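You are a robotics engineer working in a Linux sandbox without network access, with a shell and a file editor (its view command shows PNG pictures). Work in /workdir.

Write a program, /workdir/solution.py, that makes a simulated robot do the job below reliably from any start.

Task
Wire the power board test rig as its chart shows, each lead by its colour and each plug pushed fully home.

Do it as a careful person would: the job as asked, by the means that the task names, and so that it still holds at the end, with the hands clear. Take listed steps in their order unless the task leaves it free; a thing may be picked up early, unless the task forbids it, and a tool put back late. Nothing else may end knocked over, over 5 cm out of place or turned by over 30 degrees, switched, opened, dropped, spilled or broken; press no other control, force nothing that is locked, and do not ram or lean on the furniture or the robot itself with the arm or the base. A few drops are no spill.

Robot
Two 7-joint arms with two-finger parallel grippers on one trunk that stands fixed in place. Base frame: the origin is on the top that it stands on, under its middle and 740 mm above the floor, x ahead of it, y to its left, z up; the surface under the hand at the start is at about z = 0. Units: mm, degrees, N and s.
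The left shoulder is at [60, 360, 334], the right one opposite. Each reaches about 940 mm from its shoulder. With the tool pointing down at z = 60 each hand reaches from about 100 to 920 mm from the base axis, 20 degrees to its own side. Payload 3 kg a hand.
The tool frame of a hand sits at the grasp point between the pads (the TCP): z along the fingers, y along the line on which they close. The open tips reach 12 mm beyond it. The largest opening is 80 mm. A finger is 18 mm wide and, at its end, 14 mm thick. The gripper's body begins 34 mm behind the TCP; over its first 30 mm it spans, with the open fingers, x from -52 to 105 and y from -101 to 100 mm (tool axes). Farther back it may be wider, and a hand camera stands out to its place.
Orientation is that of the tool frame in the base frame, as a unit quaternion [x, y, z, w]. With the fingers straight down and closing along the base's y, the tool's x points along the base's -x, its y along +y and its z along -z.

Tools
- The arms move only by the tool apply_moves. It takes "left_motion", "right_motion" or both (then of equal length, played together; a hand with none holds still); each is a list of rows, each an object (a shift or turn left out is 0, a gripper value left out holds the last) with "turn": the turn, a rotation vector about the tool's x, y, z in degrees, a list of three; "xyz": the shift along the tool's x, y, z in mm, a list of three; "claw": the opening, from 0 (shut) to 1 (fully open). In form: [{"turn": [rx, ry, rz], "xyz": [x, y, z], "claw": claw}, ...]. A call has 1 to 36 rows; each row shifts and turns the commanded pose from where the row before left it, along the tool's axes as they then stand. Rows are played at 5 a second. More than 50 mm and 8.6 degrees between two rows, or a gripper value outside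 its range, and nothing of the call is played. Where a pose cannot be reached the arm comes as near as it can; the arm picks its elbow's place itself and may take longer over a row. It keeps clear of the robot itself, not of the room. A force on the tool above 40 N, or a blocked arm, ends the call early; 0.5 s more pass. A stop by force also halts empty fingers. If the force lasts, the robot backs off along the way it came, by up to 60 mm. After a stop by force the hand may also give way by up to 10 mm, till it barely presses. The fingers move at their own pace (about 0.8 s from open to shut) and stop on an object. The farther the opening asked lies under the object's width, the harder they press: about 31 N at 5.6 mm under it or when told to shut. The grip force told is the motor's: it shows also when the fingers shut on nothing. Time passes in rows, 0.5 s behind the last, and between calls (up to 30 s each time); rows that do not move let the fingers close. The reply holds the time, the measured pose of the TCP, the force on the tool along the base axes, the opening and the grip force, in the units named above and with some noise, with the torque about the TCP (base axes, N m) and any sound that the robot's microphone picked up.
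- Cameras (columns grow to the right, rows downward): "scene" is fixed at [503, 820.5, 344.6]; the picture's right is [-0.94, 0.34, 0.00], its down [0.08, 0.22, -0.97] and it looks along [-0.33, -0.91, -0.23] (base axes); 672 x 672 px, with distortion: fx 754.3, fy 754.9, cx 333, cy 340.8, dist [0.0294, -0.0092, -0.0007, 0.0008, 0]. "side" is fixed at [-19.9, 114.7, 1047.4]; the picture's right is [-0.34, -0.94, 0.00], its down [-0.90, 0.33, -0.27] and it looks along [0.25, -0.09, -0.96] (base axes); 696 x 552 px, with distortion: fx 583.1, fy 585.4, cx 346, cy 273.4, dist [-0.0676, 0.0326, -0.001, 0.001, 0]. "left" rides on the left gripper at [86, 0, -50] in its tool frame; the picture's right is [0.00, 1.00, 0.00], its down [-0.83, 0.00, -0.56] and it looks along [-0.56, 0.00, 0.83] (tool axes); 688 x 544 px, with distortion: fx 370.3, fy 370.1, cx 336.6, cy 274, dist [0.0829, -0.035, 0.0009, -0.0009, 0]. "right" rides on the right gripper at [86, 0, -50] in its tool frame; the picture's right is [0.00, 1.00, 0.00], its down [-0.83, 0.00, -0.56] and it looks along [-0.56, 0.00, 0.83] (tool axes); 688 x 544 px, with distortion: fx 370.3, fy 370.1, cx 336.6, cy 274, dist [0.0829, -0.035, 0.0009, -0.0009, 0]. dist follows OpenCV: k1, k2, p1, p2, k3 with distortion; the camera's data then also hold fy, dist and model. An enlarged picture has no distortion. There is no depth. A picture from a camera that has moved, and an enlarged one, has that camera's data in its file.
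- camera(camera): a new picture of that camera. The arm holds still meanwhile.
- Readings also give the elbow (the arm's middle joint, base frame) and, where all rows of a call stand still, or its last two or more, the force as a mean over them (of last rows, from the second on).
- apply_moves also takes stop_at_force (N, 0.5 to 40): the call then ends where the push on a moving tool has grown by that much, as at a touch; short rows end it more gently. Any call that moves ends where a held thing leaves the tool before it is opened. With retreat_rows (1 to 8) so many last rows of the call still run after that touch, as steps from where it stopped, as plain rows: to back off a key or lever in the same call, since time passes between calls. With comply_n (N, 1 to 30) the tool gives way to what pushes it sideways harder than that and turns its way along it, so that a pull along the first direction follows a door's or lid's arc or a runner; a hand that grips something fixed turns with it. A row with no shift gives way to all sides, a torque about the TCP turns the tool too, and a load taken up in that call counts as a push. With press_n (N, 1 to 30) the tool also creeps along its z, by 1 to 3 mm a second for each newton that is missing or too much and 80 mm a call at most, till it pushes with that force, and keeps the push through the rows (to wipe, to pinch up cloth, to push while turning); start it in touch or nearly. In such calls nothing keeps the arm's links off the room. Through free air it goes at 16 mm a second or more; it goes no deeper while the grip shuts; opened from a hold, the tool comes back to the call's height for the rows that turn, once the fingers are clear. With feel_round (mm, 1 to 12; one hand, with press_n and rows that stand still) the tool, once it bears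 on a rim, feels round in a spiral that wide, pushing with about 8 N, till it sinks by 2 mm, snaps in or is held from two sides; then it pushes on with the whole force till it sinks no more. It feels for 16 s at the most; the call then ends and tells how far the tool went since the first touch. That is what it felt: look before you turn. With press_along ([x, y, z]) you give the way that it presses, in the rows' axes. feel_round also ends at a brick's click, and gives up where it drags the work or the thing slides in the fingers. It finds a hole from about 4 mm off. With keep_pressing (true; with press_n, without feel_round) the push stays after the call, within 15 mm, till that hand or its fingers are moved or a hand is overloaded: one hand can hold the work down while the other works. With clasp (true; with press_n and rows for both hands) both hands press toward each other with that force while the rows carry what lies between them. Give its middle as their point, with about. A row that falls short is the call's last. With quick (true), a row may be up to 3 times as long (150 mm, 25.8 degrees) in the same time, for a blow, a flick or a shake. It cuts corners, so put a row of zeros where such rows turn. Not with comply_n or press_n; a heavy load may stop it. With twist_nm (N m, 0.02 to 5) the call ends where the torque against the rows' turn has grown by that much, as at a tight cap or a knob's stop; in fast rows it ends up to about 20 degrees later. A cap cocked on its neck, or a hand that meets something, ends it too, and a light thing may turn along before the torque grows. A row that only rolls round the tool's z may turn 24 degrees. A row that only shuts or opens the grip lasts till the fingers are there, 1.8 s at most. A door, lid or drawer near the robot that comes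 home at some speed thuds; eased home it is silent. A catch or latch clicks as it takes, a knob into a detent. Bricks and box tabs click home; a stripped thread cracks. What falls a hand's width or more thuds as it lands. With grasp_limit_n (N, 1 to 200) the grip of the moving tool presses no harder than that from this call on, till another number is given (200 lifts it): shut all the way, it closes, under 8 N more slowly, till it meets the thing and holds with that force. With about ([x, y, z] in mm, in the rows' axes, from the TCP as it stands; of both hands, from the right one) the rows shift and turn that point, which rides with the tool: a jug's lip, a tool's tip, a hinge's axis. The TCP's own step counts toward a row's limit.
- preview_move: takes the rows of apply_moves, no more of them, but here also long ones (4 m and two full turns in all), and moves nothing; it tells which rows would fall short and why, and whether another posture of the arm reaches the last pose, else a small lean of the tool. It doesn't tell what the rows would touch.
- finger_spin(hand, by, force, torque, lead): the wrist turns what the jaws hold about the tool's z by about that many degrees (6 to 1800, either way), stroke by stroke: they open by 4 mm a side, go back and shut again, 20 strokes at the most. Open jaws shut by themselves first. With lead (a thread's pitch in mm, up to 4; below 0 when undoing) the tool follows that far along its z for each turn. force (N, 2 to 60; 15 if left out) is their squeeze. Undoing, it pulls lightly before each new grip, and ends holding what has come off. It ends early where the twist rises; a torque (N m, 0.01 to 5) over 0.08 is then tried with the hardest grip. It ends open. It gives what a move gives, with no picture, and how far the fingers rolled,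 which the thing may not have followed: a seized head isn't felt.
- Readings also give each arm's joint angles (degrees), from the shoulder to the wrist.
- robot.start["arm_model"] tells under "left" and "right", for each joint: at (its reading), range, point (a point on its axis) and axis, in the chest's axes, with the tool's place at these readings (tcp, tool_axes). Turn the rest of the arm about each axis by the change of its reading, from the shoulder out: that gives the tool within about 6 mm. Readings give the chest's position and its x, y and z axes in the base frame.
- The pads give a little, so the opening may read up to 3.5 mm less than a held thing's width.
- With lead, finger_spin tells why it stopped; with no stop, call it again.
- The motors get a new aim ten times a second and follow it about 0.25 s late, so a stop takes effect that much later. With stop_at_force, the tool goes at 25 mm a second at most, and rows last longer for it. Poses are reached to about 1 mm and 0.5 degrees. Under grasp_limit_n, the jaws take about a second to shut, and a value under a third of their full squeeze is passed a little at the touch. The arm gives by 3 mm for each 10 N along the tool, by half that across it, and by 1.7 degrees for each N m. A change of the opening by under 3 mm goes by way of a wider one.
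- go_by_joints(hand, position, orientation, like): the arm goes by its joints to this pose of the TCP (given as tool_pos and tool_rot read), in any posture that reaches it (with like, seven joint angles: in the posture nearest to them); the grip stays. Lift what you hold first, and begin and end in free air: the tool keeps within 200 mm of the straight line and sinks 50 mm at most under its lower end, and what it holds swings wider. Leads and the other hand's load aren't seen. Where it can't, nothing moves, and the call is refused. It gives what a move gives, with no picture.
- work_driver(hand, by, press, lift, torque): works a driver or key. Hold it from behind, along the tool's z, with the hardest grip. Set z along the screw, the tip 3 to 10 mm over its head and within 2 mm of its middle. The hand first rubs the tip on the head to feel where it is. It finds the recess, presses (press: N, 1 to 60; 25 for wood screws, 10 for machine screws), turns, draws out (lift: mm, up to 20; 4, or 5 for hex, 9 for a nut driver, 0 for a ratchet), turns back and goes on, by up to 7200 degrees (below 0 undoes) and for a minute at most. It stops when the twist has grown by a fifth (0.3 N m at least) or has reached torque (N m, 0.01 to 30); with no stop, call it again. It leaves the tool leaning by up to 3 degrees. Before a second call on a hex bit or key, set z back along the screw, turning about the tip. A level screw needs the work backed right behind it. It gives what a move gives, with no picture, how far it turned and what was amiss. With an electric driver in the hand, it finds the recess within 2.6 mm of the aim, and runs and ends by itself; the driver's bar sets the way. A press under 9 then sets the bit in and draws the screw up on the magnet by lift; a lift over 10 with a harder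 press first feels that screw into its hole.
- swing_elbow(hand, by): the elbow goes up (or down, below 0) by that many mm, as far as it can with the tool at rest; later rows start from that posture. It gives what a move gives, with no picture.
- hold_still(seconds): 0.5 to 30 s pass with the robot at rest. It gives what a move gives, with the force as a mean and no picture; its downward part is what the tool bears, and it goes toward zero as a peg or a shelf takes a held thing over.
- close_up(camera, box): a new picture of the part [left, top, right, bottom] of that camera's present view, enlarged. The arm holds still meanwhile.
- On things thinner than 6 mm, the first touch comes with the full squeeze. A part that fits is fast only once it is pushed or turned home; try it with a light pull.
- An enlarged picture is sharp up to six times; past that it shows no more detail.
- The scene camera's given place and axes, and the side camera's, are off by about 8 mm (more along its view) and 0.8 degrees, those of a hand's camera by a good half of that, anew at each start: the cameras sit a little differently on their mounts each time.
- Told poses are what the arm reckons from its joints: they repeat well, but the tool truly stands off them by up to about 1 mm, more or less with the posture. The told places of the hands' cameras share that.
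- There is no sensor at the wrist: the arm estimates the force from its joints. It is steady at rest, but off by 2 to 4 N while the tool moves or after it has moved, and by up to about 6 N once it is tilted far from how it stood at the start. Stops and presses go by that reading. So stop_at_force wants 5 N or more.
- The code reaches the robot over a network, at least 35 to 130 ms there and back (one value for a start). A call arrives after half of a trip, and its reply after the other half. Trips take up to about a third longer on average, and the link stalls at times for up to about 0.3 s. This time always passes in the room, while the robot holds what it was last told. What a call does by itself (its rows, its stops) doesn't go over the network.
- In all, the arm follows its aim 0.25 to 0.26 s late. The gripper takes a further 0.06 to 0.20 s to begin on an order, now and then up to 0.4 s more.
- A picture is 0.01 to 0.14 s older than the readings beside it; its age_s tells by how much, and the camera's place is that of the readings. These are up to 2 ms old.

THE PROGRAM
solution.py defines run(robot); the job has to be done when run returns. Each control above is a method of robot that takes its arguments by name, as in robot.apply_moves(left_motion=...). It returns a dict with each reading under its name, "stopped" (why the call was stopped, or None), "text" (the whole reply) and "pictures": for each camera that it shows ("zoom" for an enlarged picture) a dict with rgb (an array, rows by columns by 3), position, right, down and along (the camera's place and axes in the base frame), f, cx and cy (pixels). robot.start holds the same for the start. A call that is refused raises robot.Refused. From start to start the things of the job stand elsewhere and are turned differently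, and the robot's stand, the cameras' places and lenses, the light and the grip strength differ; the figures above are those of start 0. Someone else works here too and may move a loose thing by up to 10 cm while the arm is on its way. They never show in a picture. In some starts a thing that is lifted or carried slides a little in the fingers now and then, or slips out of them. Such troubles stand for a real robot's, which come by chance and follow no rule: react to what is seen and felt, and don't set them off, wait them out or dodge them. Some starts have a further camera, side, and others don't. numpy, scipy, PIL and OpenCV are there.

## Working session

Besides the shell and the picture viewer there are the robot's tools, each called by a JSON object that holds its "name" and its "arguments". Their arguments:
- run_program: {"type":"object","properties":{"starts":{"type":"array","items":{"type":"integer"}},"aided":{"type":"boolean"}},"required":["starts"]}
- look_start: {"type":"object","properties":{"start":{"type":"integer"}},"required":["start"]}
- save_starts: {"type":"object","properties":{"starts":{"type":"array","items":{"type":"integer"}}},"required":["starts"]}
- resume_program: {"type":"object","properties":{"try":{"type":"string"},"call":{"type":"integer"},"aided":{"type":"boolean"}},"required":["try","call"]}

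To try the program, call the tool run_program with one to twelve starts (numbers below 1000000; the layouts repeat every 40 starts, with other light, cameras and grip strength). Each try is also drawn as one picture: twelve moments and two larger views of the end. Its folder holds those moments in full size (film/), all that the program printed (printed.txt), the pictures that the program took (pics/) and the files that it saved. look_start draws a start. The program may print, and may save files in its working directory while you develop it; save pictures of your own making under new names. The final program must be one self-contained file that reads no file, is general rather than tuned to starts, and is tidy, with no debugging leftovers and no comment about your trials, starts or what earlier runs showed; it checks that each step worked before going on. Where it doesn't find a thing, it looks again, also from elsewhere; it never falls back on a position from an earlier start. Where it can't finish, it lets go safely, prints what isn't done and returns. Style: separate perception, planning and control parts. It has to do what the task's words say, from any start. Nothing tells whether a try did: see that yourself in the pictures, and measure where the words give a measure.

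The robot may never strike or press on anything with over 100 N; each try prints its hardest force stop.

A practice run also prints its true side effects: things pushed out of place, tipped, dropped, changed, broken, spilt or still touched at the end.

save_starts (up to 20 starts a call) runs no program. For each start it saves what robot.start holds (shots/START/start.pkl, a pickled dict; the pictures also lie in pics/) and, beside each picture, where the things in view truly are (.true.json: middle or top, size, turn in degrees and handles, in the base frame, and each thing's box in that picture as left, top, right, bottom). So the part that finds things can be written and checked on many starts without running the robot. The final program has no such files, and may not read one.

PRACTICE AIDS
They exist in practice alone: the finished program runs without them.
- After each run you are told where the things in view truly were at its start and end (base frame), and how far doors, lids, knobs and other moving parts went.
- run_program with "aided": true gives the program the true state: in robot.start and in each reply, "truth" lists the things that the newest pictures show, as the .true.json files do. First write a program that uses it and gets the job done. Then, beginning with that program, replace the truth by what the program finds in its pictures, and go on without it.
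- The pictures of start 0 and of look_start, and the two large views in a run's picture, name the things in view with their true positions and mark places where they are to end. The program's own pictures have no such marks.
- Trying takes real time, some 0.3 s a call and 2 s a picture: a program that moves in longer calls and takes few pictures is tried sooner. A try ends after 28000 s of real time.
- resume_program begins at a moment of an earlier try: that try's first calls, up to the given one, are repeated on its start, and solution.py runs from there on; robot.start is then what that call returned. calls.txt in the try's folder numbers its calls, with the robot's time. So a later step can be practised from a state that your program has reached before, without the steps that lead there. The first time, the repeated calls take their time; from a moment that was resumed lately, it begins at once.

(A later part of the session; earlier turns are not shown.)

```bash
cd /workdir && cat src/e_leads.py src/g_arm.py
```

```text
# ---- Leads ---------------------------------------------------------------------------

MAP_STEP = 1.25


@dataclass
class Plug:
    """A plug's pose: the middle of its barrel's front face, and the way its pin points."""
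    front: np.ndarray
    direction: np.ndarray

    def point(self, back):
        return self.front - np.asarray(back)[..., None] * self.direction

    def in_frame(self, position, axes):
        return Plug((self.front - position) @ axes, self.direction @ axes)


class Sight:
    """What a view shows of the leads, in the picture and on a level grid.

    solid tells for points how far they are from the things that can hide the table.
    """

    def __init__(self, view, grid, solid):
        self.view, self.grid = view, grid
        coarse = grid[::3, ::3]
        clear = view.shows(coarse) & ~view.behind_fingers(coarse)
        for share in np.array([0, 15, 36, 60, 85, 110, 150, 200, 250, 300]) / (view.position[2] - grid[0, 0, 2]):
            if share < 0.9:
                clear &= solid(coarse + share * (view.position - coarse)) > 1
        self.clear = np.kron(clear, np.ones((3, 3), bool))[:grid.shape[0], :grid.shape[1]]
        neutral = np.median(view.sample(coarse)[clear] if clear.any() else view.image.reshape(-1, 3), 0)
        distance = np.linalg.norm(view.position - grid.mean((0, 1)))
        self.shares = colour_shares(view.image, neutral, 30 * view.focal[0] / min(distance, 1.2 * view.position[2]))
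        self.maps = {colour: self.sample(colour, grid) * self.clear for colour in COLOURS}
        self.darkness = -np.log(view.image.mean(-1) + 5)

    def sample(self, colour, points):
        return self.view.sample(points, np.ascontiguousarray(self.shares[..., COLOURS.index(colour)]))


def patch_means(flat, cells, headings, along, across):
    """For each cell and heading, a map's mean over a patch: a range along the heading, and one on both sides of it."""
    ahead, aside = np.meshgrid(np.arange(along[0], along[1] + 0.1, 2.5), np.arange(across[0], across[1] + 0.1, 1.5))
    offsets = np.concatenate([ahead + 1j * aside, ahead - 1j * aside]).ravel() / MAP_STEP
    offsets = np.exp(1j * np.radians(headings))[..., None] * offsets
    padded = np.pad(flat, 50)
    steps = np.round(offsets.real).astype(int) * padded.shape[1] + np.round(offsets.imag).astype(int)
    return padded.ravel()[((cells + 50) @ (padded.shape[1], 1))[:, None, None] + steps].mean(-1)


def spaced(places, scores, least, spacing):
    """Indices of the places that score over least, the best first and none within spacing of a better one."""
    chosen = []
    for index in np.argsort(-scores)[:np.sum(scores > least)]:
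        if not chosen or np.linalg.norm(places[chosen] - places[index], axis=1).min() > spacing:
            chosen.append(index)
    return chosen


def spot_plugs(sights, colour):
    """Whatever looks like a plug of that colour lying on the sights' grids, the likeliest first."""
    pattern = [((-12.5, 12.5), (1, 4), 1), ((-15, 15), (8.5, 11.5), -1), ((17, 32), (1, 4), -0.8), ((-27, -17), (1, 1), 0.3)]
    headings = np.arange(0, 360, 10)
    places, scores = [], []
    for sight in sights:
        flat = sight.maps[colour]
        cells = np.argwhere(cv2.blur(flat, (7, 7)) > 0.55)[::2]
        places.append(sight.grid[tuple(cells.T)])
        scores.append(sum(weight * patch_means(flat, cells, headings, *patch) for *patch, weight in pattern))
    places, scores = np.concatenate(places), np.concatenate(scores)
    directions = compass(headings[scores.argmax(1)])
    return [Plug(places[k] + BARREL_LENGTH / 2 * directions[k], directions[k])
            for k in spaced(places, scores.max(1), 0.75, 32)]


def outline_contrast(sight, colour, plug, gap):
    """How well the outline of a barrel in that pose lies on an edge of that colour, from 0 to 1."""
    ray = unit(plug.point(BARREL_LENGTH / 2) - sight.view.position)
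    side = unit(np.cross(plug.direction, ray))
    far = np.cross(side, plug.direction) * -np.sign(plug.direction @ ray)
    ahead = unit(plug.direction - ray * (plug.direction @ ray))
    stations = plug.point(np.linspace(2, 25, 12))
    angles = np.radians([-55, -45, -35, 35, 45, 55])[:, None]
    rim = plug.front + PLUG_RADIUS * (np.cos(angles) * far + np.sin(angles) * side)
    edge = np.concatenate([stations + PLUG_RADIUS * side, stations - PLUG_RADIUS * side, rim])
    outward = np.repeat([side, -side, ahead], [len(stations), len(stations), len(rim)], 0)
    points = edge + np.linspace(-gap, gap, 6)[:, None, None] * outward
    shares = sight.sample(colour, points)
    steps = shares[:3] - shares[3:]
    if colour == "black":                       # a shadow passes for black too, but it has no sharp edge
        darkness = sight.view.sample(points, sight.darkness)
        steps = shares[:3].mean(0) * np.tanh(3 * (darkness[:3] - darkness[3:]).mean(0))
    return np.mean(steps)


def fit_plug(sights, colour, guess):
    """The pose near guess that best fits sights from several places, and how well it fits in the first one.

    A plug is taken to lie flat on the table unless it fits clearly better raised or tilted.
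    """
    def posed(change):
        x, y, swing, rise, tilt = np.append(change, (0, 0))[:5]
        direction = compass(bearing(guess.direction) + 3 * swing) * np.cos(tilt / 20) + UP * np.sin(tilt / 20)
        return Plug(middle + (x, y, 0) + rise * towards / towards[2] + direction * BARREL_LENGTH / 2, direction)

    def misfit(change, gap):
        plug = posed(change)
        sunk = max(0.0, PLUG_RADIUS - plug.point([0, BARREL_LENGTH])[:, 2].min())
        return 0.02 * sunk - np.mean([outline_contrast(sight, colour, plug, gap) for sight in sights])

    def refined(change):
        for gap in (4.0, 2.0, 1.0):
            simplex = change + gap / 2 * np.vstack([np.zeros(len(change)), np.eye(len(change))])
            options = {"initial_simplex": simplex, "xatol": 0.05, "fatol": 1e-3}
            change = minimize(misfit, change, (gap,), "Nelder-Mead", options=options).x
        return change

    middle = np.append(guess.point(BARREL_LENGTH / 2)[:2], PLUG_RADIUS)
    towards = sights[0].view.position - middle
    flat = refined(np.zeros(3))
    free = refined(min((np.array([0, 0, 0, rise, 0.0]) for rise in range(0, 50, 4)), key=lambda start: misfit(start, 5.0)))
    plug = posed(free if misfit(free, 1.5) < misfit(flat, 1.5) - 0.12 else flat)
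    return plug, outline_contrast(sights[0], colour, plug, 2.0)


@dataclass
class Rod:
    """A short, straight piece of a lead: a part of its cable, or a barrel."""
    middle: np.ndarray
    heading: float
    radius: float


def barrel_of(plug):
    return Rod(plug.point(14), bearing(plug.direction), PLUG_RADIUS)


def fit_rod(sights, colour, guess):
    """The rod near guess, at any height, on which the sights agree; and how clearly they show it."""
    aside, height, swing = (values.ravel() for values in np.meshgrid(
        np.arange(-18.0, 19), np.arange(guess.radius, 55, 2.5), np.arange(-24, 25, 8)))
    across = compass(guess.heading + 90)
    middles = guess.middle * (1, 1, 0) + aside[:, None] * across + height[:, None] * UP
    line = middles[:, None] + np.linspace(-10, 10, 7)[:, None] * compass(guess.heading + swing)[:, None]

    def share(sight, offset):
        return np.mean([sight.sample(colour, line + side * offset * across) for side in (-1, 1)], (0, 2))

    clearness = np.min([share(sight, guess.radius - 1.2) - share(sight, guess.radius + 2.5) for sight in sights], 0)
    best = np.argmax(clearness - (np.abs(aside) + height) / 400)
    return Rod(middles[best], guess.heading + swing[best], guess.radius), clearness[best]


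class Survey:
    """Where the leads lie, from sights that share a grid."""

    def __init__(self, sights):
        self.grid = sights[0].grid
        nearness = [sight.clear / np.linalg.norm(self.grid - sight.view.position, axis=-1) for sight in sights]
        best = np.argmax(nearness, 0)
        self.maps = {colour: np.choose(best, [sight.maps[colour] for sight in sights]) for colour in COLOURS}
        self.plugs = {colour: spot_plugs(sights, colour) for colour in COLOURS}

    def cells(self, points):
        cells = np.round((points - self.grid[0, 0])[..., :2] / MAP_STEP).astype(int)
        return np.clip(cells, 0, np.array(self.grid.shape[:2]) - 1)

    def hindrance(self, colour, places, headings):
        """How much other leads are in the way of fingers that take hold at places: 0 is not at all, 1 is badly."""
        others = np.max([flat for other, flat in self.maps.items() if other != colour], 0)
        cells, headings = self.cells(np.reshape(places, (-1, 3))), np.reshape(headings, (-1, 1))
        between, under = (patch_means(others, cells, headings, (-10, 10), across)[:, 0] for across in ((0, 8), (9, 22)))
        return (5 * between + 2.5 * under).reshape(np.shape(places)[:-1])

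    def trail(self, colour, plug, bridge):
        """The part of a colour's map that hangs together with a plug, over gaps of up to bridge mm."""
        shown = self.maps[colour] > 0.45
        parts = ndimage.label(ndimage.distance_transform_edt(~shown) <= bridge / 2 / MAP_STEP, np.ones((3, 3)))[0]
        return shown & (parts == parts[tuple(self.cells(plug.point(BARREL_LENGTH / 2)))])

    def lies_on_top(self, colour, plugs):
        """Whether the cable shows unbroken from one plug to the other, so that no lead lies across it."""
        return bool(self.trail(colour, plugs[0], 0)[tuple(self.cells(plugs[1].point(BARREL_LENGTH / 2)))])

    def curl(self, colour, plug, anchor):
        """How far the cable curls round a plug, anticlockwise, from the way it leaves to the anchor that it runs to."""
        middle, leaves = plug.point(BARREL_LENGTH / 2), bearing(-plug.direction)
        offsets = self.grid[self.trail(colour, plug, 16)] - middle
        angles = wrapped(bearing(offsets[np.linalg.norm(offsets, axis=1) > 25]) - leaves)
        curl = wrapped(bearing(anchor - middle) - leaves)
        short_way, long_way = (len(np.unique(angles[side * curl * angles > 30 * abs(curl)] // 15)) for side in (1, -1))
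        return curl - 360 * np.sign(curl) * (abs(curl) > 75 and long_way > short_way + 1)

    def cable_holds(self, colour, shown):
        """The places, in a part of a colour's map, where the cable runs straight and alone."""
        flat, cells, headings = self.maps[colour], np.argwhere(shown), np.arange(0, 180, 10)
        scores = (patch_means(flat, cells, headings, (-10, 10), (0.5, 0.5))
                  - patch_means(flat, cells, headings, (-10, 10), (4.5, 6))
                  - 2 * patch_means(flat, cells, headings, (-10, 10), (7.5, 20)))
        places = self.grid[tuple(cells.T)]
        return [Rod(np.append(places[k, :2], CABLE_RADIUS), headings[scores[k].argmax()], CABLE_RADIUS)
                for k in spaced(places, scores.max(1), 0.45, 18)]


def collar_shows(view, socket):
    """Whether a slanting view shows a socket's bright metal collar, which a plug that is home covers."""
    rim = socket + np.linspace(2.0, 3.6, 5)[:, None, None] * circle_directions(48)
    paleness = view.sample(rim).min(-1).max(0)
    return np.sum(paleness > 0.45 * np.percentile(view.image.max(-1), 90)) >= 10


# ======================================================================================
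# Planning
# ======================================================================================

# ---- The arms and the room -----------------------------------------------------------

# Spheres (x, y, z, radius) in the tool frame that cover the wrist, the hand and its camera.
WRIST_SPHERES = [(0, 0, -242, 52), (0, 0, -197, 50), (0, 0, -160, 46), (0, 0, -125, 46), (0, 62, -122, 30)]
HAND_SPHERES = ([(0, y, -78, 30) for y in (-75, -38, 0, 38, 75)]
                + [(x, y, -43, 9) for x in (-12, 12) for y in np.linspace(-93, 93, 11)]
                + [(-47, y, z, 6) for y in (-11, 11) for z in (-50, -76)]
                + [(89, 0, -66, 19), (58, 0, -80, 10)])
FINGER_SPHERES = [(x, side * y, z, 3) for x in (-6, 6) for side in (-1, 1) for y, z in ((19, 2), (29, -27))]
TOOL_SPHERES = np.array(WRIST_SPHERES + HAND_SPHERES + FINGER_SPHERES, float)
UPPER_ARM, FOREARM, WRIST = slice(0, 5), slice(7, 11), slice(13, 20)    # indices into Arm.spheres
HAND = slice(-len(HAND_SPHERES + FINGER_SPHERES), None)
BASE_BERTH = 27.0                               # the robot keeps each arm this much farther from the other's base


class Arm:
    """Kinematics of one arm. Postures q come in arrays with one row of joint angles each."""

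    def __init__(self, name, start):
        model, chest, chest_axes = start["arm_model"][name], start["chest position"], np.array(start["chest axes"])
        self.name = name
        self.limits = np.array(model["range"], float)
        self.reference = np.array(model["at"], float)
        self.points = np.array(model["point"]) @ chest_axes + chest
        self.axes = unit(np.array(model["axis"]) @ chest_axes)
        self.tcp = np.array(model["tcp"]) @ chest_axes + chest
        self.tool = Rotation.from_matrix((np.array(model["tool_axes"]) @ chest_axes).T).as_matrix()
        self.skew = np.array([np.cross(np.eye(3), axis) for axis in self.axes])

    def frames(self, q):
        """The tool's place and axes, and each joint's point and axis."""
        angle = np.radians(np.atleast_2d(q) - self.reference)[..., None, None]
        joints = np.eye(3) + np.sin(angle) * self.skew + (1 - np.cos(angle)) * (self.skew @ self.skew)
        turned = np.broadcast_to(np.eye(3), (len(angle), 3, 3))
        shift = np.zeros((len(angle), 3))
        points, axes = [], []
        for j in range(7):
            points.append(turned @ self.points[j] + shift)
            axes.append(turned @ self.axes[j])
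            turned = turned @ joints[:, j]
            shift = points[-1] - turned @ self.points[j]
        return turned @ self.tcp + shift, turned @ self.tool, np.stack(points, 1), np.stack(axes, 1)

    def solve(self, q, position, axes=None, steps=4):
        """Moves the joints as little as possible to a tool pose, as the robot's own control does.

        Without axes only the place is held. Also returns what is left of the error, in mm.
        """
        lever = 300.0
        q = np.array(np.atleast_2d(q), float)
        for _ in range(steps):
            at, tool, points, joint_axes = self.frames(q)
            error = (position - at) / lever
            jacobian = np.cross(joint_axes, at[:, None] - points) / lever
            if axes is not None:
                twist = Rotation.from_matrix(axes @ tool.transpose(0, 2, 1)).as_rotvec()
                error = np.concatenate([error, twist], 1)
                jacobian = np.concatenate([jacobian, joint_axes], 2)
            normal = jacobian.transpose(0, 2, 1) @ jacobian + 1e-4 * np.eye(error.shape[1])
            change = (jacobian @ np.linalg.solve(normal, error[..., None]))[..., 0]
            change *= np.minimum(1, 0.5 / np.maximum(np.abs(change).max(1, keepdims=True), 1e-9))
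            q = np.clip(q + np.degrees(change), *self.limits.T)
        return q, np.linalg.norm(error, axis=1) * lever

    def postures(self, position, axes, tries=120):
        """A spread of the ordinary postures that reach a tool pose: none with the shoulder turned over."""
        seeds = np.random.default_rng(0).uniform((-90, -30, -90, 100, -150, -10, -190), (90, 60, 90, 165, 150, 110, 100),
                                                 (tries, 7))
        q, error = self.solve(seeds, position, axes, steps=22)
        q = q[(error < 0.5) & np.all(np.abs(q[:, :3]) < (125, 75, 125), 1)]
        return q[np.unique(np.round(q / 14), axis=0, return_index=True)[1]]

    def joint_margin(self, q):
        return np.minimum(q - self.limits[:, 0], self.limits[:, 1] - q).min(-1)

    def base_distance(self, points):
        foot = self.points[0] * (1, 1, 0)
        return reduce(np.minimum, [segment_distance(points, foot, self.points[0]) - 66,
                                   segment_distance(points, foot - 95 * X_AXIS + 50 * UP, foot) - 74,
                                   box_distance(points, foot - (160, 97, 50), foot + (40, 97, 30))])

    def spheres(self, q):
        at, tool, points, axes = self.frames(q)
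        shoulder, elbow, wrist = points[:, 1], points[:, 3], points[:, 5]
        forearm = axes[:, 4] * np.sign(np.sum(axes[:, 4] * (wrist - elbow), 1))[:, None]
        links = [(shoulder + k * axes[:, 1], 62) for k in (-60, 60)]
        links += [(shoulder + k * (points[:, 2] - shoulder), 62) for k in (0.35, 0.6, 0.85)]
        links += [(elbow + k * axes[:, 3], 58) for k in (-50, 50)]
        links += [(wrist - k * forearm, 60) for k in (370, 300, 230)]
        links += [(wrist - k * forearm + side * axes[:, 5], 38) for k, side in ((170, 60), (115, 78), (65, 85))]
        links += [(wrist + 65 * axes[:, 5], 55), (wrist, 55)]
        centres = np.concatenate([np.stack([centre for centre, _ in links], 1),
                                  at[:, None] + TOOL_SPHERES[:, :3] @ tool.transpose(0, 2, 1)], 1)
        return centres, np.concatenate([[radius for _, radius in links], TOOL_SPHERES[:, 3]])


def box_distance(points, low, high):
    x, y, z = (np.maximum(low[k] - points[..., k], points[..., k] - high[k]) for k in range(3))
    outside = np.sqrt(np.maximum(x, 0) ** 2 + np.maximum(y, 0) ** 2 + np.maximum(z, 0) ** 2)
    return outside + np.minimum(np.maximum(np.maximum(x, y), z), 0)


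def segment_distance(points, start, end):
    offset, span = points - np.asarray(start, float), np.subtract(end, start, dtype=float)
    along = np.clip(offset @ span / (span @ span), 0, 1)
    return np.sqrt((offset - along[..., None] * span) ** 2 @ np.ones(3))


def trunk_distance(points):
    """The distance to the robot's trunk, with its bracket and its camera post."""
    return reduce(np.minimum, [segment_distance(points, (0, 0, -50), (0, 0, 20)) - 62,
                               box_distance(points, (-106, -28, 60), (88, 28, 117)),
                               segment_distance(points, (-9, 0, 107), (-200, 0, 1020)) - 25])


def sphere_gaps(centres, radii, other_centres, other_radii):
    """For each sphere, the gap to the nearest of the others."""
    square = (np.sum(centres ** 2, -1)[..., None] + np.sum(other_centres ** 2, -1)[..., None, :]
              - 2 * centres @ np.swapaxes(other_centres, -1, -2))
    return (np.sqrt(np.maximum(square, 0)) - other_radii).min(-1) - radii


class Room:
    """What the arms must keep clear of. The rig's parts are placed from its sockets."""

    def __init__(self, arms):
        self.arms = arms
        self.resting = {}                       # each arm's posture while the other one works
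        self.plugged = []                       # the sockets that hold a plug
        self.row_x, self.left_y, self.right_y = 300.0, 400.0, -230.0    # a wide berth till the rig is seen

    def place_rig(self, sockets):
        self.row_x, self.left_y, self.right_y = sockets[:, 0].mean(), sockets[:, 1].max() + 33, sockets[:, 1].min() - 31

    @property
    def front_x(self):
        return self.row_x - 19

    def case_distance(self, points):
        return box_distance(points, (self.front_x, self.right_y, -99), (self.row_x + 108, self.left_y, PANEL_Z))

    def furniture_distance(self, points, in_transit):
        x, z = points[..., 0] - self.row_x, points[..., 2]
        displays = np.maximum(
            box_distance(points, (self.row_x + 55, self.right_y, 0), (self.row_x + 108, self.left_y, 100)),
            (55 - x) * 0.84 + (z - PANEL_Z) * 0.54)
        chart = np.maximum((122 - x) * 0.955 + z * 0.296, z - 275)
        gaps = [z, self.case_distance(points), displays, chart, 320 - x, points[..., 1] - (self.right_y - 290)]
        for socket in self.plugged:
            gaps.append(segment_distance(points, socket, socket + 34 * UP) - PLUG_RADIUS)
        if in_transit:
            gaps.append(z - ARCH_TOP)
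        return reduce(np.minimum, gaps)

    def robot_distance(self, points, berth=0.0):
        bases = [arm.base_distance(points) - berth for arm in self.arms.values()]
        return reduce(np.minimum, bases, trunk_distance(points))

    def solid_distance(self, points):
        """The distance to the fixed things that can hide a part of the table."""
        return np.minimum(self.case_distance(points), self.robot_distance(points))

    def robot_gaps(self, arm, centres, radii):
        """Each sphere's gap to the trunk, to both arms' bases, to the other arm and to its own arm."""
        other = self.arms[other_hand(arm.name)]
        other_centres, other_radii = other.spheres(self.resting[other.name])
        gaps = reduce(np.minimum, [trunk_distance(centres) - radii, other.base_distance(centres) - radii - BASE_BERTH,
                                   sphere_gaps(centres, radii, other_centres[0], other_radii) - 10])
        gaps[:, FOREARM.start:] = np.minimum(gaps, arm.base_distance(centres) - radii)[:, FOREARM.start:]
        for part, own in ((slice(WRIST.start, None), UPPER_ARM), (HAND, slice(FOREARM.start, WRIST.start))):
            gaps[:, part] = np.minimum(gaps[:, part], sphere_gaps(centres[:, part], radii[part],
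                                                                  centres[:, own], radii[own]))
        return gaps

    def furniture_safety(self, centres, radii, in_transit):
        wanted = np.full(len(radii), 30.0)
        wanted[HAND] = 20.0 if in_transit else 6.0
        return ((self.furniture_distance(centres, in_transit) - radii) / wanted).min(1)

    def safety(self, arm, q, in_transit=False):
        """1 where a posture has ample room in every respect, down to 0 at a touch or a joint's limit."""
        q = np.atleast_2d(q)
        centres, radii = arm.spheres(q)
        body = self.robot_gaps(arm, centres, radii).min(1)
        inside = -box_distance(centres[:, -1], (-100, -600, -100), (700, 600, 650))
        return np.min([self.furniture_safety(centres, radii, in_transit), (body - 6) / 24, inside / 30,
                       arm.joint_margin(q) / 10, np.ones(len(q))], 0)

    def tool_safety(self, keys):
        """The same for the tool alone at an array of keys, whichever arm is to take them."""
        flat = np.reshape(keys, (-1, 5))
        centres, radii = flat[:, None, :3] + TOOL_SPHERES[:, :3] @ attitude(flat).transpose(0, 2, 1), TOOL_SPHERES[:, 3]
        body = (self.robot_distance(centres, BASE_BERTH) - radii).min(1)
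        return np.minimum(self.furniture_safety(centres, radii, False), (body - 6) / 24).reshape(np.shape(keys)[:-1])
```

```bash
cd /workdir && cat src/h_routes.py src/i_plans.py src/j_shifts.py
```

```text
# ---- Routes --------------------------------------------------------------------------
# A tool pose is written as a key: x, y, z, heading, lean. The heading is the compass direction
# of the hand's camera side. With a lean over 0 that side is low and the fingers point away from it.

SAFE = 0.35                                     # the least safety that a route may have
HOVER_Z = ARCH_TOP + 35


def key_at(position, heading, lean):
    x, y, z = np.moveaxis(np.asarray(position, float), -1, 0)
    return np.stack(np.broadcast_arrays(x, y, z, heading, lean), -1)


def shifted(key, shift):
    return key + np.concatenate([shift, np.zeros(np.shape(shift)[:-1] + (2,))], -1)


def hover(key):
    """The key straight above, clear of all cables. The hand comes and goes that way, so that it hooks none."""
    return shifted(key, np.multiply.outer(HOVER_Z - key[..., 2], UP))


def attitude(key):
    key = np.asarray(key, float)
    return Rotation.from_euler("ZY", key[..., 3:], degrees=True).as_matrix() @ axes_from(-UP, X_AXIS)


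def trace(route, length=30.0, angle=7.5):
    """Splits a route (keys along the first axis, possibly in batches) into short steps."""
    steps = []
    for start, end in zip(route[:-1], route[1:]):
        change = end - start
        count = max(np.linalg.norm(change[..., :3], axis=-1).max(initial=0) / length,
                    np.linalg.norm(change[..., 3:], axis=-1).max(initial=0) / angle)
        count = max(1, int(np.ceil(count)))
        steps += [start + change * k / count for k in range(1, count + 1)]
    return steps


def rehearse(room, arm, q, route, length=35.0):
    """Plays routes from the postures q, one of each per row. Gives the least safety met, and the last postures."""
    q = np.array(np.atleast_2d(q), float)
    route = [np.broadcast_to(key, (len(q), 5)) for key in route]
    least = np.ones(len(q))
    for key in trace(route, length, length / 4):
        alive = np.flatnonzero(least > 0)
        if not len(alive):
            break
        moved, error = arm.solve(q[alive], key[alive, :3], attitude(key[alive]), steps=3)
        swing = np.abs(moved - q[alive]).max(1)
        least[alive] = np.min([least[alive], room.safety(arm, moved), (45 - swing) / 15, 2 - error], 0)
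        q[alive] = moved
    return least, q


def safe_postures(room, arm, key, in_transit=True):
    """Postures at a key, with their safety; those that are like the arm's present one come first."""
    present = room.resting[arm.name]
    nearest, error = arm.solve(present, key[:3], attitude(key), steps=20)
    q = np.concatenate([nearest[error < 0.5], arm.postures(key[:3], attitude(key))])
    if not len(q):
        return q, np.zeros(0)
    safety = room.safety(arm, q, in_transit)
    order = np.argsort(np.abs(q - present).sum(1) / 600 - safety)
    order = order[safety[order] > SAFE]
    return q[order], safety[order]


def find_way(room, arm, goal):
    """Postures through which the empty hand can go from where it is to the goal, or None."""
    start = room.resting[arm.name]
    needed = min(0.8, room.safety(arm, goal, True)[0] - 0.1)
    lacks = {aloft: max(0.0, needed + 0.1 - room.safety(arm, start, aloft)[0]) for aloft in (True, False)}

    def clear(a, b):
        """A start that lacks room is put up with, but less and less as the arm leaves it."""
        q = np.linspace(a, b, 2 + int(np.abs(b - a).max() / 4))
        grace = np.clip(1.2 - np.abs(q - start).max(1) / 40, 0, 1)
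        return all(np.all(room.safety(arm, q, aloft) >= needed - grace * lack)
                   for aloft, lack in lacks.items() if aloft or lacks[True] > 0)

    if clear(start, goal):
        return [goal]
    random = np.random.default_rng(0)
    trees = ([(start, None)], [(goal, None)])
    for attempt in range(1500):
        grown, other = trees[attempt % 2], trees[1 - attempt % 2]
        aim = start + (goal - start) * random.random(7) + random.normal(0, 15 + attempt / 25, 7)
        parent = min(grown, key=lambda node: np.sum((node[0] - aim) ** 2))
        aim = parent[0] + (aim - parent[0]) * min(1, 60 / np.abs(aim - parent[0]).max())
        if not clear(parent[0], aim):
            continue
        grown.append((aim, parent))
        mate = min(other, key=lambda node: np.sum((node[0] - aim) ** 2))
        if clear(aim, mate[0]):
            way = branch(grown[-1])[::-1] + branch(mate)
            return shortened(way if attempt % 2 == 0 else way[::-1], clear)[1:]
    return None


def branch(node):
    return [node[0]] + (branch(node[1]) if node[1] else [])


def shortened(way, clear):
    for far in range(len(way) - 1, 0, -1):
        if far == 1 or clear(way[0], way[far]):
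            return [way[0]] + shortened(way[far:], clear)
    return way


def viewpoint(target, heading, lean, distance):
    """The key from which the hand's camera looks at a target."""
    axes = attitude(key_at(target, heading, lean))
    return key_at(target - axes @ (CAMERA_AT + distance * CAMERA_AXES[:, 2]), heading, lean)


# ---- Plugging in ---------------------------------------------------------------------
# The hand takes a lying plug from above, with its camera over the cable. It sets the pin against the
# front of an instrument and rolls the plug upright between the loosened pads; then it pushes it home.

GRASP_BACK = 22.5                               # from the barrel's front to the middle of the pads
WALL_HEADING, WALL_LEAN = 180.0, -10.0          # the tool's attitude at the instrument's front
LAST_SLANT = 2.0                                # how far from upright the front can bring a plug
LIFT = 50.0 * UP
GRASP_LEANS = (0, 10, -10)


@dataclass
class Tether:
    """Where a plug's cable runs to, how far from there the hand may take the plug, and how the cable curls."""
    anchor: np.ndarray
    reach: float = np.inf
    curl: float = 0.0

    def allows(self, route):
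        distances = np.linalg.norm(np.array(route)[..., :3] - self.anchor, axis=-1)
        return distances.max(0) <= np.maximum(self.reach, distances[0] + 5)

    def winding(self, route):
        """How far the cable, which leaves on the camera's side, is wound round the fingers at each step."""
        steps = np.array([route[0], *trace(route)])
        winding = np.unwrap(bearing(self.anchor - steps[..., :3]), period=360, axis=0) - steps[..., 3]
        return np.abs(winding - winding[0] + self.curl)


@dataclass
class Plan:
    hand: str
    posture: np.ndarray                         # at the first key of the approach
    approach: list
    onward: list                                # the keys that follow the grasp
    merit: float

    @property
    def grasp(self):
        return self.approach[-1]


def grasp_key(point, heading, lean, depth):
    """The key at which the ends of the pads lie round a point and reach by depth under it."""
    slope = np.radians(lean)
    back = (12 * np.cos(slope) + 9 * np.abs(np.sin(slope)) - depth) / np.cos(slope)
    return key_at(point + (back * np.sin(slope))[..., None] * compass(heading)
                  + (back * np.cos(slope))[..., None] * UP, heading, lean)


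def plug_grasp(plug, lean):
    point = plug.point(GRASP_BACK)
    return grasp_key(point, bearing(-plug.direction), lean, np.minimum(point[..., 2] - 1.2, 9.0))


def approach_keys(room, grasp):
    """A lookout on the roomier side, the key above the grasp, a lookout on the way down, and the grasp."""
    sides = shifted(hover(grasp), 80 * compass(grasp[3] + np.array([90, -90])))
    roomier = np.argmax(room.tool_safety(sides).clip(max=2) - np.linalg.norm(sides[:, :2] - (300, 0), axis=1) / 1000)
    return [sides[roomier], hover(grasp), shifted(grasp, 85 * UP), grasp]


def arrivals_for(room, arm, route):
    """Postures from which an arm can play a route, the safest first; with their safety and where they end."""
    arrivals, _ = safe_postures(room, arm, route[0])
    safety, ends = rehearse(room, arm, arrivals, route)
    order = np.argsort(-np.minimum(safety, 0.8), kind="stable")[:np.sum(safety > SAFE)]
    return arrivals[order], np.minimum(safety[order], 0.8), ends[order]


def hinge_of(held):
    """The point that a held plug (given in the tool frame) turns about, and its pin's reach from there.

    It is the hindmost point of the barrel that the pads touch.
    """
    back = min(BARREL_LENGTH - 3, (held.front[0] - 9) / held.direction[0])
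    return held.point(back), back + PIN_LENGTH


def pivot_keys(held, wall, heading, count):
    """Keys that bring a held plug upright with its pin on a wall (a point of it), and the plug as then held.

    The pin has to meet the wall pointing a little downward.
    """
    hinge, reach = hinge_of(held)
    dip = np.degrees(np.arcsin(held.direction[2]))
    leans = np.linspace(WALL_LEAN + min(dip, 0), WALL_LEAN, count)
    slants = np.radians(np.linspace(90 + leans[0] - dip, LAST_SLANT, count))
    keys = []
    for lean, slant, height in zip(leans, slants, np.linspace(22, 33, count)):
        axes = attitude(key_at(wall, heading, lean))
        direction = np.array([np.sin(slant), 0, -np.cos(slant)])
        tip = np.array([wall[0] - PIN_RADIUS, wall[1], height])
        keys.append(key_at(tip - (reach - PIN_RADIUS) * direction - axes @ hinge, heading, lean))
    return keys, Plug(hinge + (reach - PIN_LENGTH) * direction @ axes, direction @ axes)


def seated_key(held, socket, heading):
    """The tool's key with the held plug upright and home in the socket."""
    key = key_at(socket, heading, np.degrees(np.arctan2(held.direction[0], held.direction[2])))
    return shifted(key, -attitude(key) @ held.front)


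def socket_route(start, seated):
    """From the end of the pivot to just over the socket, clear of the plugs in the row."""
    over = shifted(seated, (PIN_LENGTH + 8) * UP)
    raised = np.array([start[0] - 6, start[1], over[2], *start[3:]])
    if abs(over[1] - start[1]) < 15:
        return [raised, over]
    return [shifted(raised, -35 * X_AXIS), shifted(over, -60 * X_AXIS), over]


def standing_grasp(socket, heading):
    return key_at(socket + 28 * UP, heading, -6)


def revisit_keys(socket):
    """Down in front of a plug that stands in its socket, and on till it is between the fingers."""
    grasp = standing_grasp(socket, WALL_HEADING)
    before = shifted(grasp, -30 * X_AXIS)
    return [hover(before), before, grasp]


def carry_routes(start, end, count):
    """Routes from start to end: straight ones first, then random ones that swing wide and turn either way."""
    random = np.random.default_rng(1)
    wide = (np.arange(count) >= count // 6)[:, None]
    turn_by = wrapped(end[3] - start[3])
    ends = np.tile(end, (count, 1))
    ends[:, 3] = start[3] + turn_by - 360 * np.sign(turn_by) * (abs(turn_by) > 100) * (random.random(count) < 0.5)
    route = [np.tile(start, (count, 1))]
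    for share in (0.3, 0.7):
        key = start + (ends - start) * np.clip(share + wide * random.uniform(-0.6, 0.6, (count, 5)), 0, 1)
        key[:, :3] += wide * random.uniform((-40, -30, 0), (70, 30, 50), (count, 3))
        key[:, 0] = np.minimum(key[:, 0], end[0] - 25)
        route.append(key)
    return [*route, ends]


def best_carry(room, arm, postures, start, onward, tether, count=90):
    """The best route from start to the first of the onward keys, from which the rest of them can be played too.

    Gives the index of the posture that it begins with, the route and its merit; or None.
    """
    route = carry_routes(start, onward[0], count)
    length = np.linalg.norm(np.diff(np.array(route)[..., :3], axis=0), axis=-1).sum(0)
    winding = tether.winding(route)
    merit = -length / 2000 - np.maximum(winding.max(0) - 140, 0) / 200
    chosen = np.flatnonzero(tether.allows(route) & (winding[-1] < 190))
    if not len(chosen):
        return None
    index = np.arange(len(chosen)) % len(postures)
    route = [key[chosen] for key in route]
    safety, _ = rehearse(room, arm, postures[index], route + [route[-1] + key - onward[0] for key in onward[1:]])
    merit = np.where(safety > SAFE, np.minimum(safety, 0.8) + merit[chosen], -np.inf)
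    best = np.argmax(merit)
    return (index[best], [key[best] for key in route], merit[best]) if safety[best] > SAFE else None


def plugging_keys(held, socket):
    """The keys from above the wall to the socket and out again, in outline."""
    pivot, upright = pivot_keys(held, socket - WALL_TO_SOCKET * X_AXIS, WALL_HEADING, 3)
    seated = seated_key(upright, socket, WALL_HEADING)
    before = shifted(pivot[0], -14 * X_AXIS)
    return [shifted(before, 35 * UP), before, *pivot, *socket_route(pivot[-1], seated), seated, hover(seated)]


def plan_plugging(room, plug, socket, tether, arms):
    """The best plan to take a lying plug to a socket by way of the wall, or None."""
    plans = []
    for lean in GRASP_LEANS:
        grasp = plug_grasp(plug, lean)
        if room.tool_safety(grasp) < SAFE:
            continue
        approach, lifted = approach_keys(room, grasp), shifted(grasp, LIFT)
        onward = plugging_keys(plug.in_frame(grasp[:3], attitude(grasp)), socket)
        for arm in arms:
            arrivals, safety, ends = arrivals_for(room, arm, [*approach, lifted])
            carry = len(ends) and best_carry(room, arm, ends[safety > safety[0] - 0.2][:7], lifted, onward, tether)
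            if carry:
                index, route, merit = carry
                plans.append(Plan(arm.name, arrivals[index], approach, route, merit + safety[index] - 0.8))
        if any(plan.merit > 0.45 for plan in plans):
            break
    return max(plans, key=lambda plan: plan.merit, default=None)


def plan_unplugging(room, socket, other_socket, arms):
    """A plan to pull out a plug and lay it down far from its lead's other socket, which stretches the lead; or None."""
    approach = revisit_keys(socket)
    pulled = shifted(approach[-1], 40 * UP)
    for y in sorted(np.linspace(-270, 270, 7), key=lambda y: -abs(y - other_socket[1])):
        down = key_at([room.front_x - 110, y, 50], *pulled[3:])
        onward = [pulled, shifted(pulled, -80 * X_AXIS), shifted(down, 40 * UP), down]
        for arm in arms:
            arrivals = arrivals_for(room, arm, [*approach, *onward, hover(down)])[0]
            if len(arrivals):
                return Plan(arm.name, arrivals[0], approach, onward, 0.0)
    return None


# ---- Bringing a plug out into the open -----------------------------------------------
# A plug that lies too near an instrument, a plugged socket or the robot is first moved: the hand
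# drags it by its cable, or rakes it away from the instruments with shut fingers.

@dataclass
class Stroke:
    """A way to move a plug, with a choice of level shifts for the hand and the merit of each."""
    kind: str                                   # "drag" or "rake"
    hold: Rod
    grasp: np.ndarray
    shifts: np.ndarray
    merits: np.ndarray


def drag_shifts(shift):
    return [20 * UP, shift + 20 * UP, shift + 6 * UP]


def stroke_keys(kind, grasp, shift):
    return [shifted(grasp, step) for step in (drag_shifts(shift) if kind == "drag" else [shift])]


def towed(plug, leash, path):
    """Where a plug comes to lie when a point of its cable, leash mm away, is led along a path."""
    place, direction = plug.point(BARREL_LENGTH / 2), plug.direction
    for point in path:
        offset = (place - point) * (1, 1, 0)
        pulled = np.maximum(np.linalg.norm(offset, axis=-1, keepdims=True) - leash, 0)
        place, direction = place - pulled * unit(offset), unit(direction + pulled / 15 * unit(offset))
    return Plug(place + BARREL_LENGTH / 2 * direction, direction)


def comfort(room, plug):
    """How surely plugs that lie about so can be taken: 1 at best, 0 or less where they can't."""
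    errors = np.array([(0, 0, 0, 0, 0), (8, 15, 0, 15, 0), (8, -15, 0, -15, 0), (-12, 15, 0, -15, 0), (-12, -15, 0, 15, 0)])
    roomy = np.clip(room.tool_safety(plug_grasp(plug, 0.0)[..., None, :] + errors) / 0.8, 0, 1).mean(-1)
    cramped = 1.5 * np.maximum(160 - plug.front[..., 0], 0) + np.maximum(np.abs(plug.front[..., 1]) - 280, 0)
    return roomy - cramped / 200


def outlook(room, survey, colour, plug):
    """How well it would be for plugs to lie so."""
    return comfort(room, plug) - 0.3 * survey.hindrance(colour, plug.point(GRASP_BACK), bearing(plug.direction)).clip(max=1)


def rod_grasp(rod, heading, lean):
    return grasp_key(rod.middle, heading, lean, min(rod.middle[2], 10.0))


def drags(room, survey, colour, plug, holds, tether):
    """The ways to drag a plug by one of some holds."""
    shifts = (np.array([30, 55, 80, 110, 145])[:, None, None] * compass(np.arange(0, 360, 20))).reshape(-1, 3)
    side, skew, lean = (values.ravel() for values in np.meshgrid((0, 180), (0, -35, 35), (0.0, 15, -15, -30, -45)))
    for hold in holds:
        leash = np.linalg.norm(hold.middle - plug.point(BARREL_LENGTH / 2))
        ends = hold.middle + shifts
        moved = towed(plug, leash, [hold.middle + share * shifts for share in np.linspace(0, 1, 7)])
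        if leash < 45:
            moved = Plug(plug.front + shifts, np.broadcast_to(plug.direction, shifts.shape))
        merits = (outlook(room, survey, colour, moved) - survey.hindrance(colour, hold.middle, hold.heading)
                  - (leash + np.linalg.norm(shifts, axis=1)) / 700)
        allowed = ((ends[:, 0] < room.front_x - 35) & (ends[:, 1] < max(hold.middle[1], room.left_y))
                   & tether.allows(np.broadcast_arrays(plug.front, moved.front)))
        best = np.argsort(-merits)
        best = best[allowed[best]][:12]
        grasps = rod_grasp(hold, hold.heading + side + skew, lean)
        safety = np.where((skew == 0) | (hold.middle[0] < room.front_x - 60), room.tool_safety(grasps), 0)
        awkward = 0.3 * np.maximum(0.8 - safety, 0) + np.abs(lean) / 300 + np.abs(skew) / 200
        for k in np.flatnonzero(safety > SAFE) if len(best) else []:
            yield Stroke("drag", hold, grasps[k], shifts[best], merits[best] - awkward[k])


def rake_key(room, barrel, lean):
    """The key at which shut fingers come down between a barrel and the instruments, or on it if the gap is too small."""
    behind = barrel.middle[0] + barrel.radius + 12 + 15 * abs(compass(barrel.heading)[0])
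    return grasp_key(np.array([min(behind, room.front_x - 11.5), barrel.middle[1], 1.2]), 180.0, lean, 0.0)


def rakes(room, survey, colour, plug):
    """The ways to rake a plug that lies along the instruments away from them. What it meets is swept along."""
    if abs(plug.direction[0]) > 0.8 or plug.front[0] < room.front_x - 120:
        return
    barrel = barrel_of(plug)
    shifts = -np.arange(15.0, 125, 10)[:, None] * X_AXIS
    moved = Plug(plug.front + shifts, np.broadcast_to(np.sign(plug.direction[1]) * Y_AXIS, shifts.shape))
    swept = np.maximum.accumulate(survey.hindrance(colour, moved.point(GRASP_BACK), bearing(moved.direction)))
    merits = comfort(room, moved) - swept.clip(max=1) * (0.4 + 0.5 * max(comfort(room, plug), 0)) + shifts[:, 0] / 400
    for lean in (0.0, 10.0, 20.0):
        grasp = rake_key(room, barrel, lean)
        slack = (barrel.middle[0] + PLUG_RADIUS + 9 - grasp[0]) * X_AXIS
        if room.tool_safety(grasp) > SAFE:
            yield Stroke("rake", barrel, grasp, shifts + slack,
                         merits - 0.3 * survey.hindrance(colour, grasp[:3], 180.0) - lean / 300)


def plan_stroke(room, stroke, arms):
    """The best plan for a stroke, or None."""
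    approach, plans = approach_keys(room, stroke.grasp), []
    for arm in arms:
        arrivals, safety, ends = arrivals_for(room, arm, approach)
        if len(arrivals):
            start, shift = np.indices((min(len(arrivals), 4), len(stroke.shifts))).reshape(2, -1)
            onward = stroke_keys(stroke.kind, stroke.grasp, stroke.shifts[shift])
            safety = np.minimum(safety[start], rehearse(room, arm, ends[start], [stroke.grasp, *onward, hover(onward[-1])])[0])
            merits = np.where(safety > SAFE, stroke.merits[shift] + 0.3 * (safety - 0.8), -np.inf)
            best = np.argmax(merits)
            if safety[best] > SAFE:
                onward = stroke_keys(stroke.kind, stroke.grasp, stroke.shifts[shift[best]])
                plans.append(Plan(arm.name, arrivals[start[best]], approach, onward, merits[best]))
    return max(plans, key=lambda plan: plan.merit, default=None)
```

```bash
cd /workdir && cat src/k_choice.py src/m_control.py
```

```text
# ---- What to do next -----------------------------------------------------------------

FAIR_MERIT = 0.3                                # an errand under this waits while there is a better one


@dataclass
class Errand:
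    kind: str                                   # "plug", "drag", "rake", "fetch" or "unplug"
    colour: str
    plug: Plug                                  # the plug that it is for
    plan: Plan
    merit: float
    socket: int = None
    tether: Tether = None
    hold: Rod = None


class Progress:
    """What the job knows of the rig, what is done and what has been tried."""

    def __init__(self, sockets, wiring):
        self.sockets, self.wiring = sockets, wiring
        self.seated = set()                             # the sockets that hold their plug
        self.checked = set()                            # those of them seen to be home since the last errand
        self.lengths = dict.fromkeys(COLOURS, 0.0)      # the greatest span that each lead has shown
        self.tried = []                                 # kind, colour, hand and place of the errands so far

    def free(self, colour):
        return [k for k in self.wiring[colour] if k not in self.seated]

    def taken(self, colour):
        return [k for k in self.wiring[colour] if k in self.seated]

    def note(self, errand):
        place = errand.hold.middle if errand.hold else errand.plug.point(GRASP_BACK)
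        self.tried.append((errand.kind, errand.colour, errand.plan.hand, place))

    def tries(self, kind, colour, place, hand=None):
        """How often much the same has been tried before."""
        return sum((kind, colour) == past[:2] and hand in (None, past[2]) and np.linalg.norm((place - past[3])[:2]) < 14
                   for past in self.tried)

    def count(self, kind, colour):
        return sum((kind, colour) == past[:2] for past in self.tried)

    def tether(self, colour):
        """What holds back the loose plug of a lead whose other plug is home."""
        home = self.taken(colour)
        if not home:
            return Tether(np.zeros(3))
        span = np.linalg.norm(np.subtract(*self.sockets[self.wiring[colour]]))
        return Tether(self.sockets[home[0]] + 40 * UP, max(self.lengths[colour] - 95, span + 70))

    def report(self):
        lacking = [f"the {colour} plug of socket {k + 1} from the left is {'not seen to be home' if k in self.seated else 'not in'}"
                   for colour in COLOURS for k in self.wiring[colour] if k not in self.checked]
        return f"Not done: {'; '.join(lacking)}." if lacking else "The rig is wired as its chart shows."


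class Chooser:
    """Picks the next errand from a survey."""

    def __init__(self, room, progress, survey):
        self.room, self.progress, self.survey = room, progress, survey
        self.loose = {colour: sorted(survey.plugs[colour][:len(progress.free(colour))], key=lambda plug: -plug.front[1])
                      for colour in COLOURS if progress.free(colour)}
        for colour, plugs in self.loose.items():
            if len(plugs) == 2:
                span = np.linalg.norm(plugs[0].front - plugs[1].front)
                progress.lengths[colour] = max(progress.lengths[colour], span)

    def all_in_view(self, colour):
        return len(self.loose[colour]) == len(self.progress.free(colour))

    def urgency(self, colour):
        """A lead that is begun comes first; then those that lie on top, and of them the one nearest the instruments."""
        plugs = self.loose[colour]
        if not self.all_in_view(colour):
            return -1.0
        if len(plugs) == 1:
            return 3.0
        return self.survey.lies_on_top(colour, plugs) + np.mean([plug.front[0] for plug in plugs]) / 300

    def arms_for(self, kind, colour, place):
        """The arms that have failed least at this."""
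        tries = {name: self.progress.tries(kind, colour, place, name) for name in HANDS}
        return [self.room.arms[name] for name in HANDS if tries[name] == min(tries.values())]

    def plugging(self, colour):
        """The best way to plug in one of a lead's loose plugs, or None."""
        plugs, free, errands = self.loose[colour], self.progress.free(colour), []
        for n, plug in enumerate(plugs):
            place = plug.point(GRASP_BACK)
            for m, k in enumerate(free):
                socket, tether = self.progress.sockets[k], self.progress.tether(colour)
                merit = (1 - self.survey.hindrance(colour, place, bearing(plug.direction))
                         - 0.45 * self.progress.tries("plug", colour, place))
                if not self.all_in_view(colour):
                    merit -= 0.9
                if len(plugs) == 2:
                    tether = Tether(plugs[1 - n].front)
                    path = [*np.linspace(place, socket - 75 * X_AXIS, 8), socket]
                    other = towed(plugs[1 - n], self.progress.lengths[colour] - 95, path)
                    merit += 0.8 * (comfort(self.room, other) - 1) - 0.3 * (n != m)
                tether.curl = self.survey.curl(colour, plug, tether.anchor)
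                errands.append(Errand("plug", colour, plug, None, merit - np.linalg.norm(socket - place) / 3000, k, tether))
        for errand in sorted(errands, key=lambda errand: -errand.merit):
            errand.plan = plan_plugging(self.room, errand.plug, self.progress.sockets[errand.socket], errand.tether,
                                        self.arms_for("plug", colour, errand.plug.point(GRASP_BACK)))
            if errand.plan:
                return errand
        return None

    def holds(self, colour, plug, shown):
        """Places on the cable to drag a plug by. Near a socket the cable rises from the table."""
        taken = self.progress.sockets[self.progress.taken(colour)]
        return [hold for hold in self.survey.cable_holds(colour, shown)
                if 45 < np.linalg.norm(hold.middle - plug.front) < 240
                and np.all(np.linalg.norm(taken - hold.middle, axis=1) > 140)]

    def shifting(self, colour, plug):
        """The best way to bring a plug out into the open, or None."""
        holds = [barrel_of(plug), *self.holds(colour, plug, self.survey.trail(colour, plug, 16))]
        strokes = [*drags(self.room, self.survey, colour, plug, holds, self.progress.tether(colour)),
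                   *rakes(self.room, self.survey, colour, plug)]
        return self.best_stroke(colour, plug, strokes)

    def fetching(self, colour):
        """The best way to drag out a plug that is not in view and may lie on an instrument, or None."""
        shown = self.survey.maps[colour] > 0.45
        if not shown.any():
            return None
        socket = min(self.progress.sockets[self.progress.free(colour)],
                     key=lambda socket: np.linalg.norm(self.survey.grid[shown] - socket, axis=1).min())
        plug = Plug(np.append(socket[:2] + (20, 0), PLUG_RADIUS), X_AXIS)
        strokes = drags(self.room, self.survey, colour, plug, self.holds(colour, plug, shown), self.progress.tether(colour))
        errand = self.best_stroke(colour, plug, list(strokes))
        return errand and replace(errand, kind="fetch", merit=0.2 - 0.25 * self.progress.count("fetch", colour))

    def unplugging(self, colour):
        """The last resort for a lead that is begun: to take it out and lay it on the table afresh; or None."""
        for k in self.progress.taken(colour):
            socket, other = self.progress.sockets[[k, self.progress.free(colour)[0]]]
            plan = plan_unplugging(self.room, socket, other, self.arms_for("unplug", colour, socket))
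            merit = -0.1 - 0.25 * self.progress.count("unplug", colour)
            return plan and Errand("unplug", colour, Plug(socket, -UP), plan, merit, k)
        return None

    def best_stroke(self, colour, plug, strokes):
        for stroke in strokes:
            stroke.merits = stroke.merits - 0.4 * self.progress.tries(stroke.kind, colour, stroke.hold.middle)
        best = None
        for stroke in sorted(strokes, key=lambda stroke: -stroke.merits.max())[:80]:
            if best and best.merit > stroke.merits.max() - 0.1:
                break
            plan = plan_stroke(self.room, stroke, self.arms_for(stroke.kind, colour, stroke.hold.middle))
            if plan and (not best or plan.merit > best.merit):
                best = Errand(stroke.kind, colour, plug, plan, plan.merit, hold=stroke.hold)
        return best

    def ease(self, colour, plug):
        """How readily a plug can be taken where it lies: 1 at best."""
        place = plug.point(GRASP_BACK)
        return (comfort(self.room, plug) - self.survey.hindrance(colour, place, bearing(plug.direction))
                - 0.45 * self.progress.tries("plug", colour, place))

    def errand_for(self, colour):
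        """The next step for a lead: to plug it in if that looks well, else to shift its worse placed plug."""
        plugging = self.plugging(colour)
        if plugging and (plugging.merit > 0.55 or not self.all_in_view(colour)):
            return plugging
        for plug in sorted(self.loose[colour], key=lambda plug: self.ease(colour, plug)):
            shifting = (not plugging or self.ease(colour, plug) < 0.5) and self.shifting(colour, plug)
            if shifting and (not plugging or shifting.merit > plugging.merit):
                return shifting
        return plugging

    def next_errand(self):
        errands = []
        for colour in sorted(self.loose, key=self.urgency, reverse=True):
            errand = self.errand_for(colour)
            if errand and errand.merit > FAIR_MERIT:
                return errand
            errands.append(errand)
        errands += [self.fetching(colour) for colour in self.loose if not self.all_in_view(colour)]
        errands += [self.unplugging(colour) for colour in self.loose]
        return max(filter(None, errands), key=lambda errand: errand.merit, default=None)


# ======================================================================================
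# Control
# ======================================================================================

class Setback(Exception):
    """A step did not work out; the job takes stock and tries again."""


class Link:
    """The robot's controls, with its latest readings."""

    def __init__(self, robot):
        self.robot = robot
        self.readings = dict(robot.start)

    def call(self, control, **arguments):
        try:
            reply = getattr(self.robot, control)(**arguments)
        except self.robot.Refused as refusal:
            raise Setback(f"{control} was refused: {refusal}") from refusal
        self.readings.update(reply)
        return reply


class Hand:
    """One arm with its gripper and its camera."""

    def __init__(self, link, room, name):
        self.link, self.room, self.name = link, room, name
        self.arm = room.arms[name]
        self.mount = np.zeros(6)                # how its camera is off
        self.sockets = None                     # the sockets' places, as this arm reckons them
        room.resting[name] = self.reading("joint angles")

    def reading(self, what):
        return np.array(self.link.readings[f"{self.name}_{what}"], float)

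    @property
    def position(self):
        return self.reading("tool_pos")

    @property
    def axes(self):
        return Rotation.from_quat(self.reading("tool_rot")).as_matrix()

    @property
    def key(self):
        axes = self.axes
        heading = bearing(axes[:, 1]) + 90
        return key_at(self.position, heading, np.degrees(np.arctan2(-axes[:, 2] @ compass(heading), -axes[2, 2])))

    @property
    def opening(self):
        return float(self.reading("opening"))

    def call(self, control, **arguments):
        reply = self.link.call(control, **arguments)
        self.room.resting[self.name] = self.reading("joint angles")
        return reply

    def play(self, rows, **options):
        """Plays rows till one is stopped; gives the last reply."""
        for first in range(0, len(rows), 36):
            reply = self.call("apply_moves", **{f"{self.name}_motion": rows[first:first + 36]}, **options)
            if reply["stopped"]:
                break
        return reply

    def key_near(self, other):
        """The hand's key, with its heading written as near to that of another key as can be."""
        key = self.key
        key[3] = other[3] + wrapped(key[3] - other[3])
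        return key

    def rows_along(self, route, length):
        position, axes = self.position, self.axes
        rows = []
        for key in trace([self.key_near(route[0]), *route], length):
            turned = Rotation.from_matrix(axes.T @ attitude(key)).as_rotvec(degrees=True)
            rows.append({"xyz": (axes.T @ (key[:3] - position)).tolist(), "turn": turned.tolist()})
            position, axes = key[:3], attitude(key)
        return rows

    def follow(self, *route, length=30.0, **options):
        """Takes the tool through the keys of a route, and makes sure that it got to the end."""
        reply = self.play(self.rows_along(route, length), **options)
        if reply["stopped"]:
            raise Setback(f"the {self.name} hand was {reply['stopped']}")
        if np.linalg.norm(self.position - route[-1][:3]) > 8:
            raise Setback(f"the {self.name} hand fell short of its aim")

    def has_room(self, *route):
        """Whether there is room for a route that was worked out from a closer look."""
        route = [self.key_near(route[0]), *route]
        return rehearse(self.room, self.arm, self.room.resting[self.name], route, 10.0)[0][0] > 0.1

    def try_to_follow(self, *route, length, force):
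        """Goes along a route till the hand meets that force; tells whether it got to the end."""
        return not self.play(self.rows_along(route, length), stop_at_force=force)["stopped"]

    def travel(self, goal):
        """Takes the empty hand to a posture through free air."""
        way = find_way(self.room, self.arm, goal)
        if way is None:
            raise Setback(f"the {self.name} arm finds no way")
        for stop in way:
            start = self.room.resting[self.name]
            count = int(np.ceil(np.abs(stop - start).max() / 70))
            for q in np.linspace(start, stop, count + 1)[1:]:
                at, tool = self.arm.frames(q)[:2]
                reply = self.call("go_by_joints", hand=self.name, position=at[0].tolist(), like=q.tolist(),
                                  orientation=Rotation.from_matrix(tool[0]).as_quat().tolist())
                if reply["stopped"]:
                    raise Setback(f"the {self.name} hand was {reply['stopped']}")

    def travel_to(self, key):
        postures, _ = safe_postures(self.room, self.arm, key)
        if not len(postures):
            raise Setback(f"the {self.name} arm has no safe posture at {key.round()}")
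        self.travel(postures[0])

    def open_to(self, width):
        self.play([{"claw": width / 80}])

    def grip(self, force):
        self.play([{"claw": 0.0}, {}], grasp_limit_n=force)

    def look(self):
        return View(self.link.call("camera", camera=self.name)["pictures"][self.name], self.mount)

    def look_enlarged(self, pixel):
        box = np.round([*(pixel - (60, 48)), *(pixel + (60, 48))]).astype(int).tolist()
        return View(self.link.call("close_up", camera=self.name, box=box)["pictures"]["zoom"], self.mount)
```

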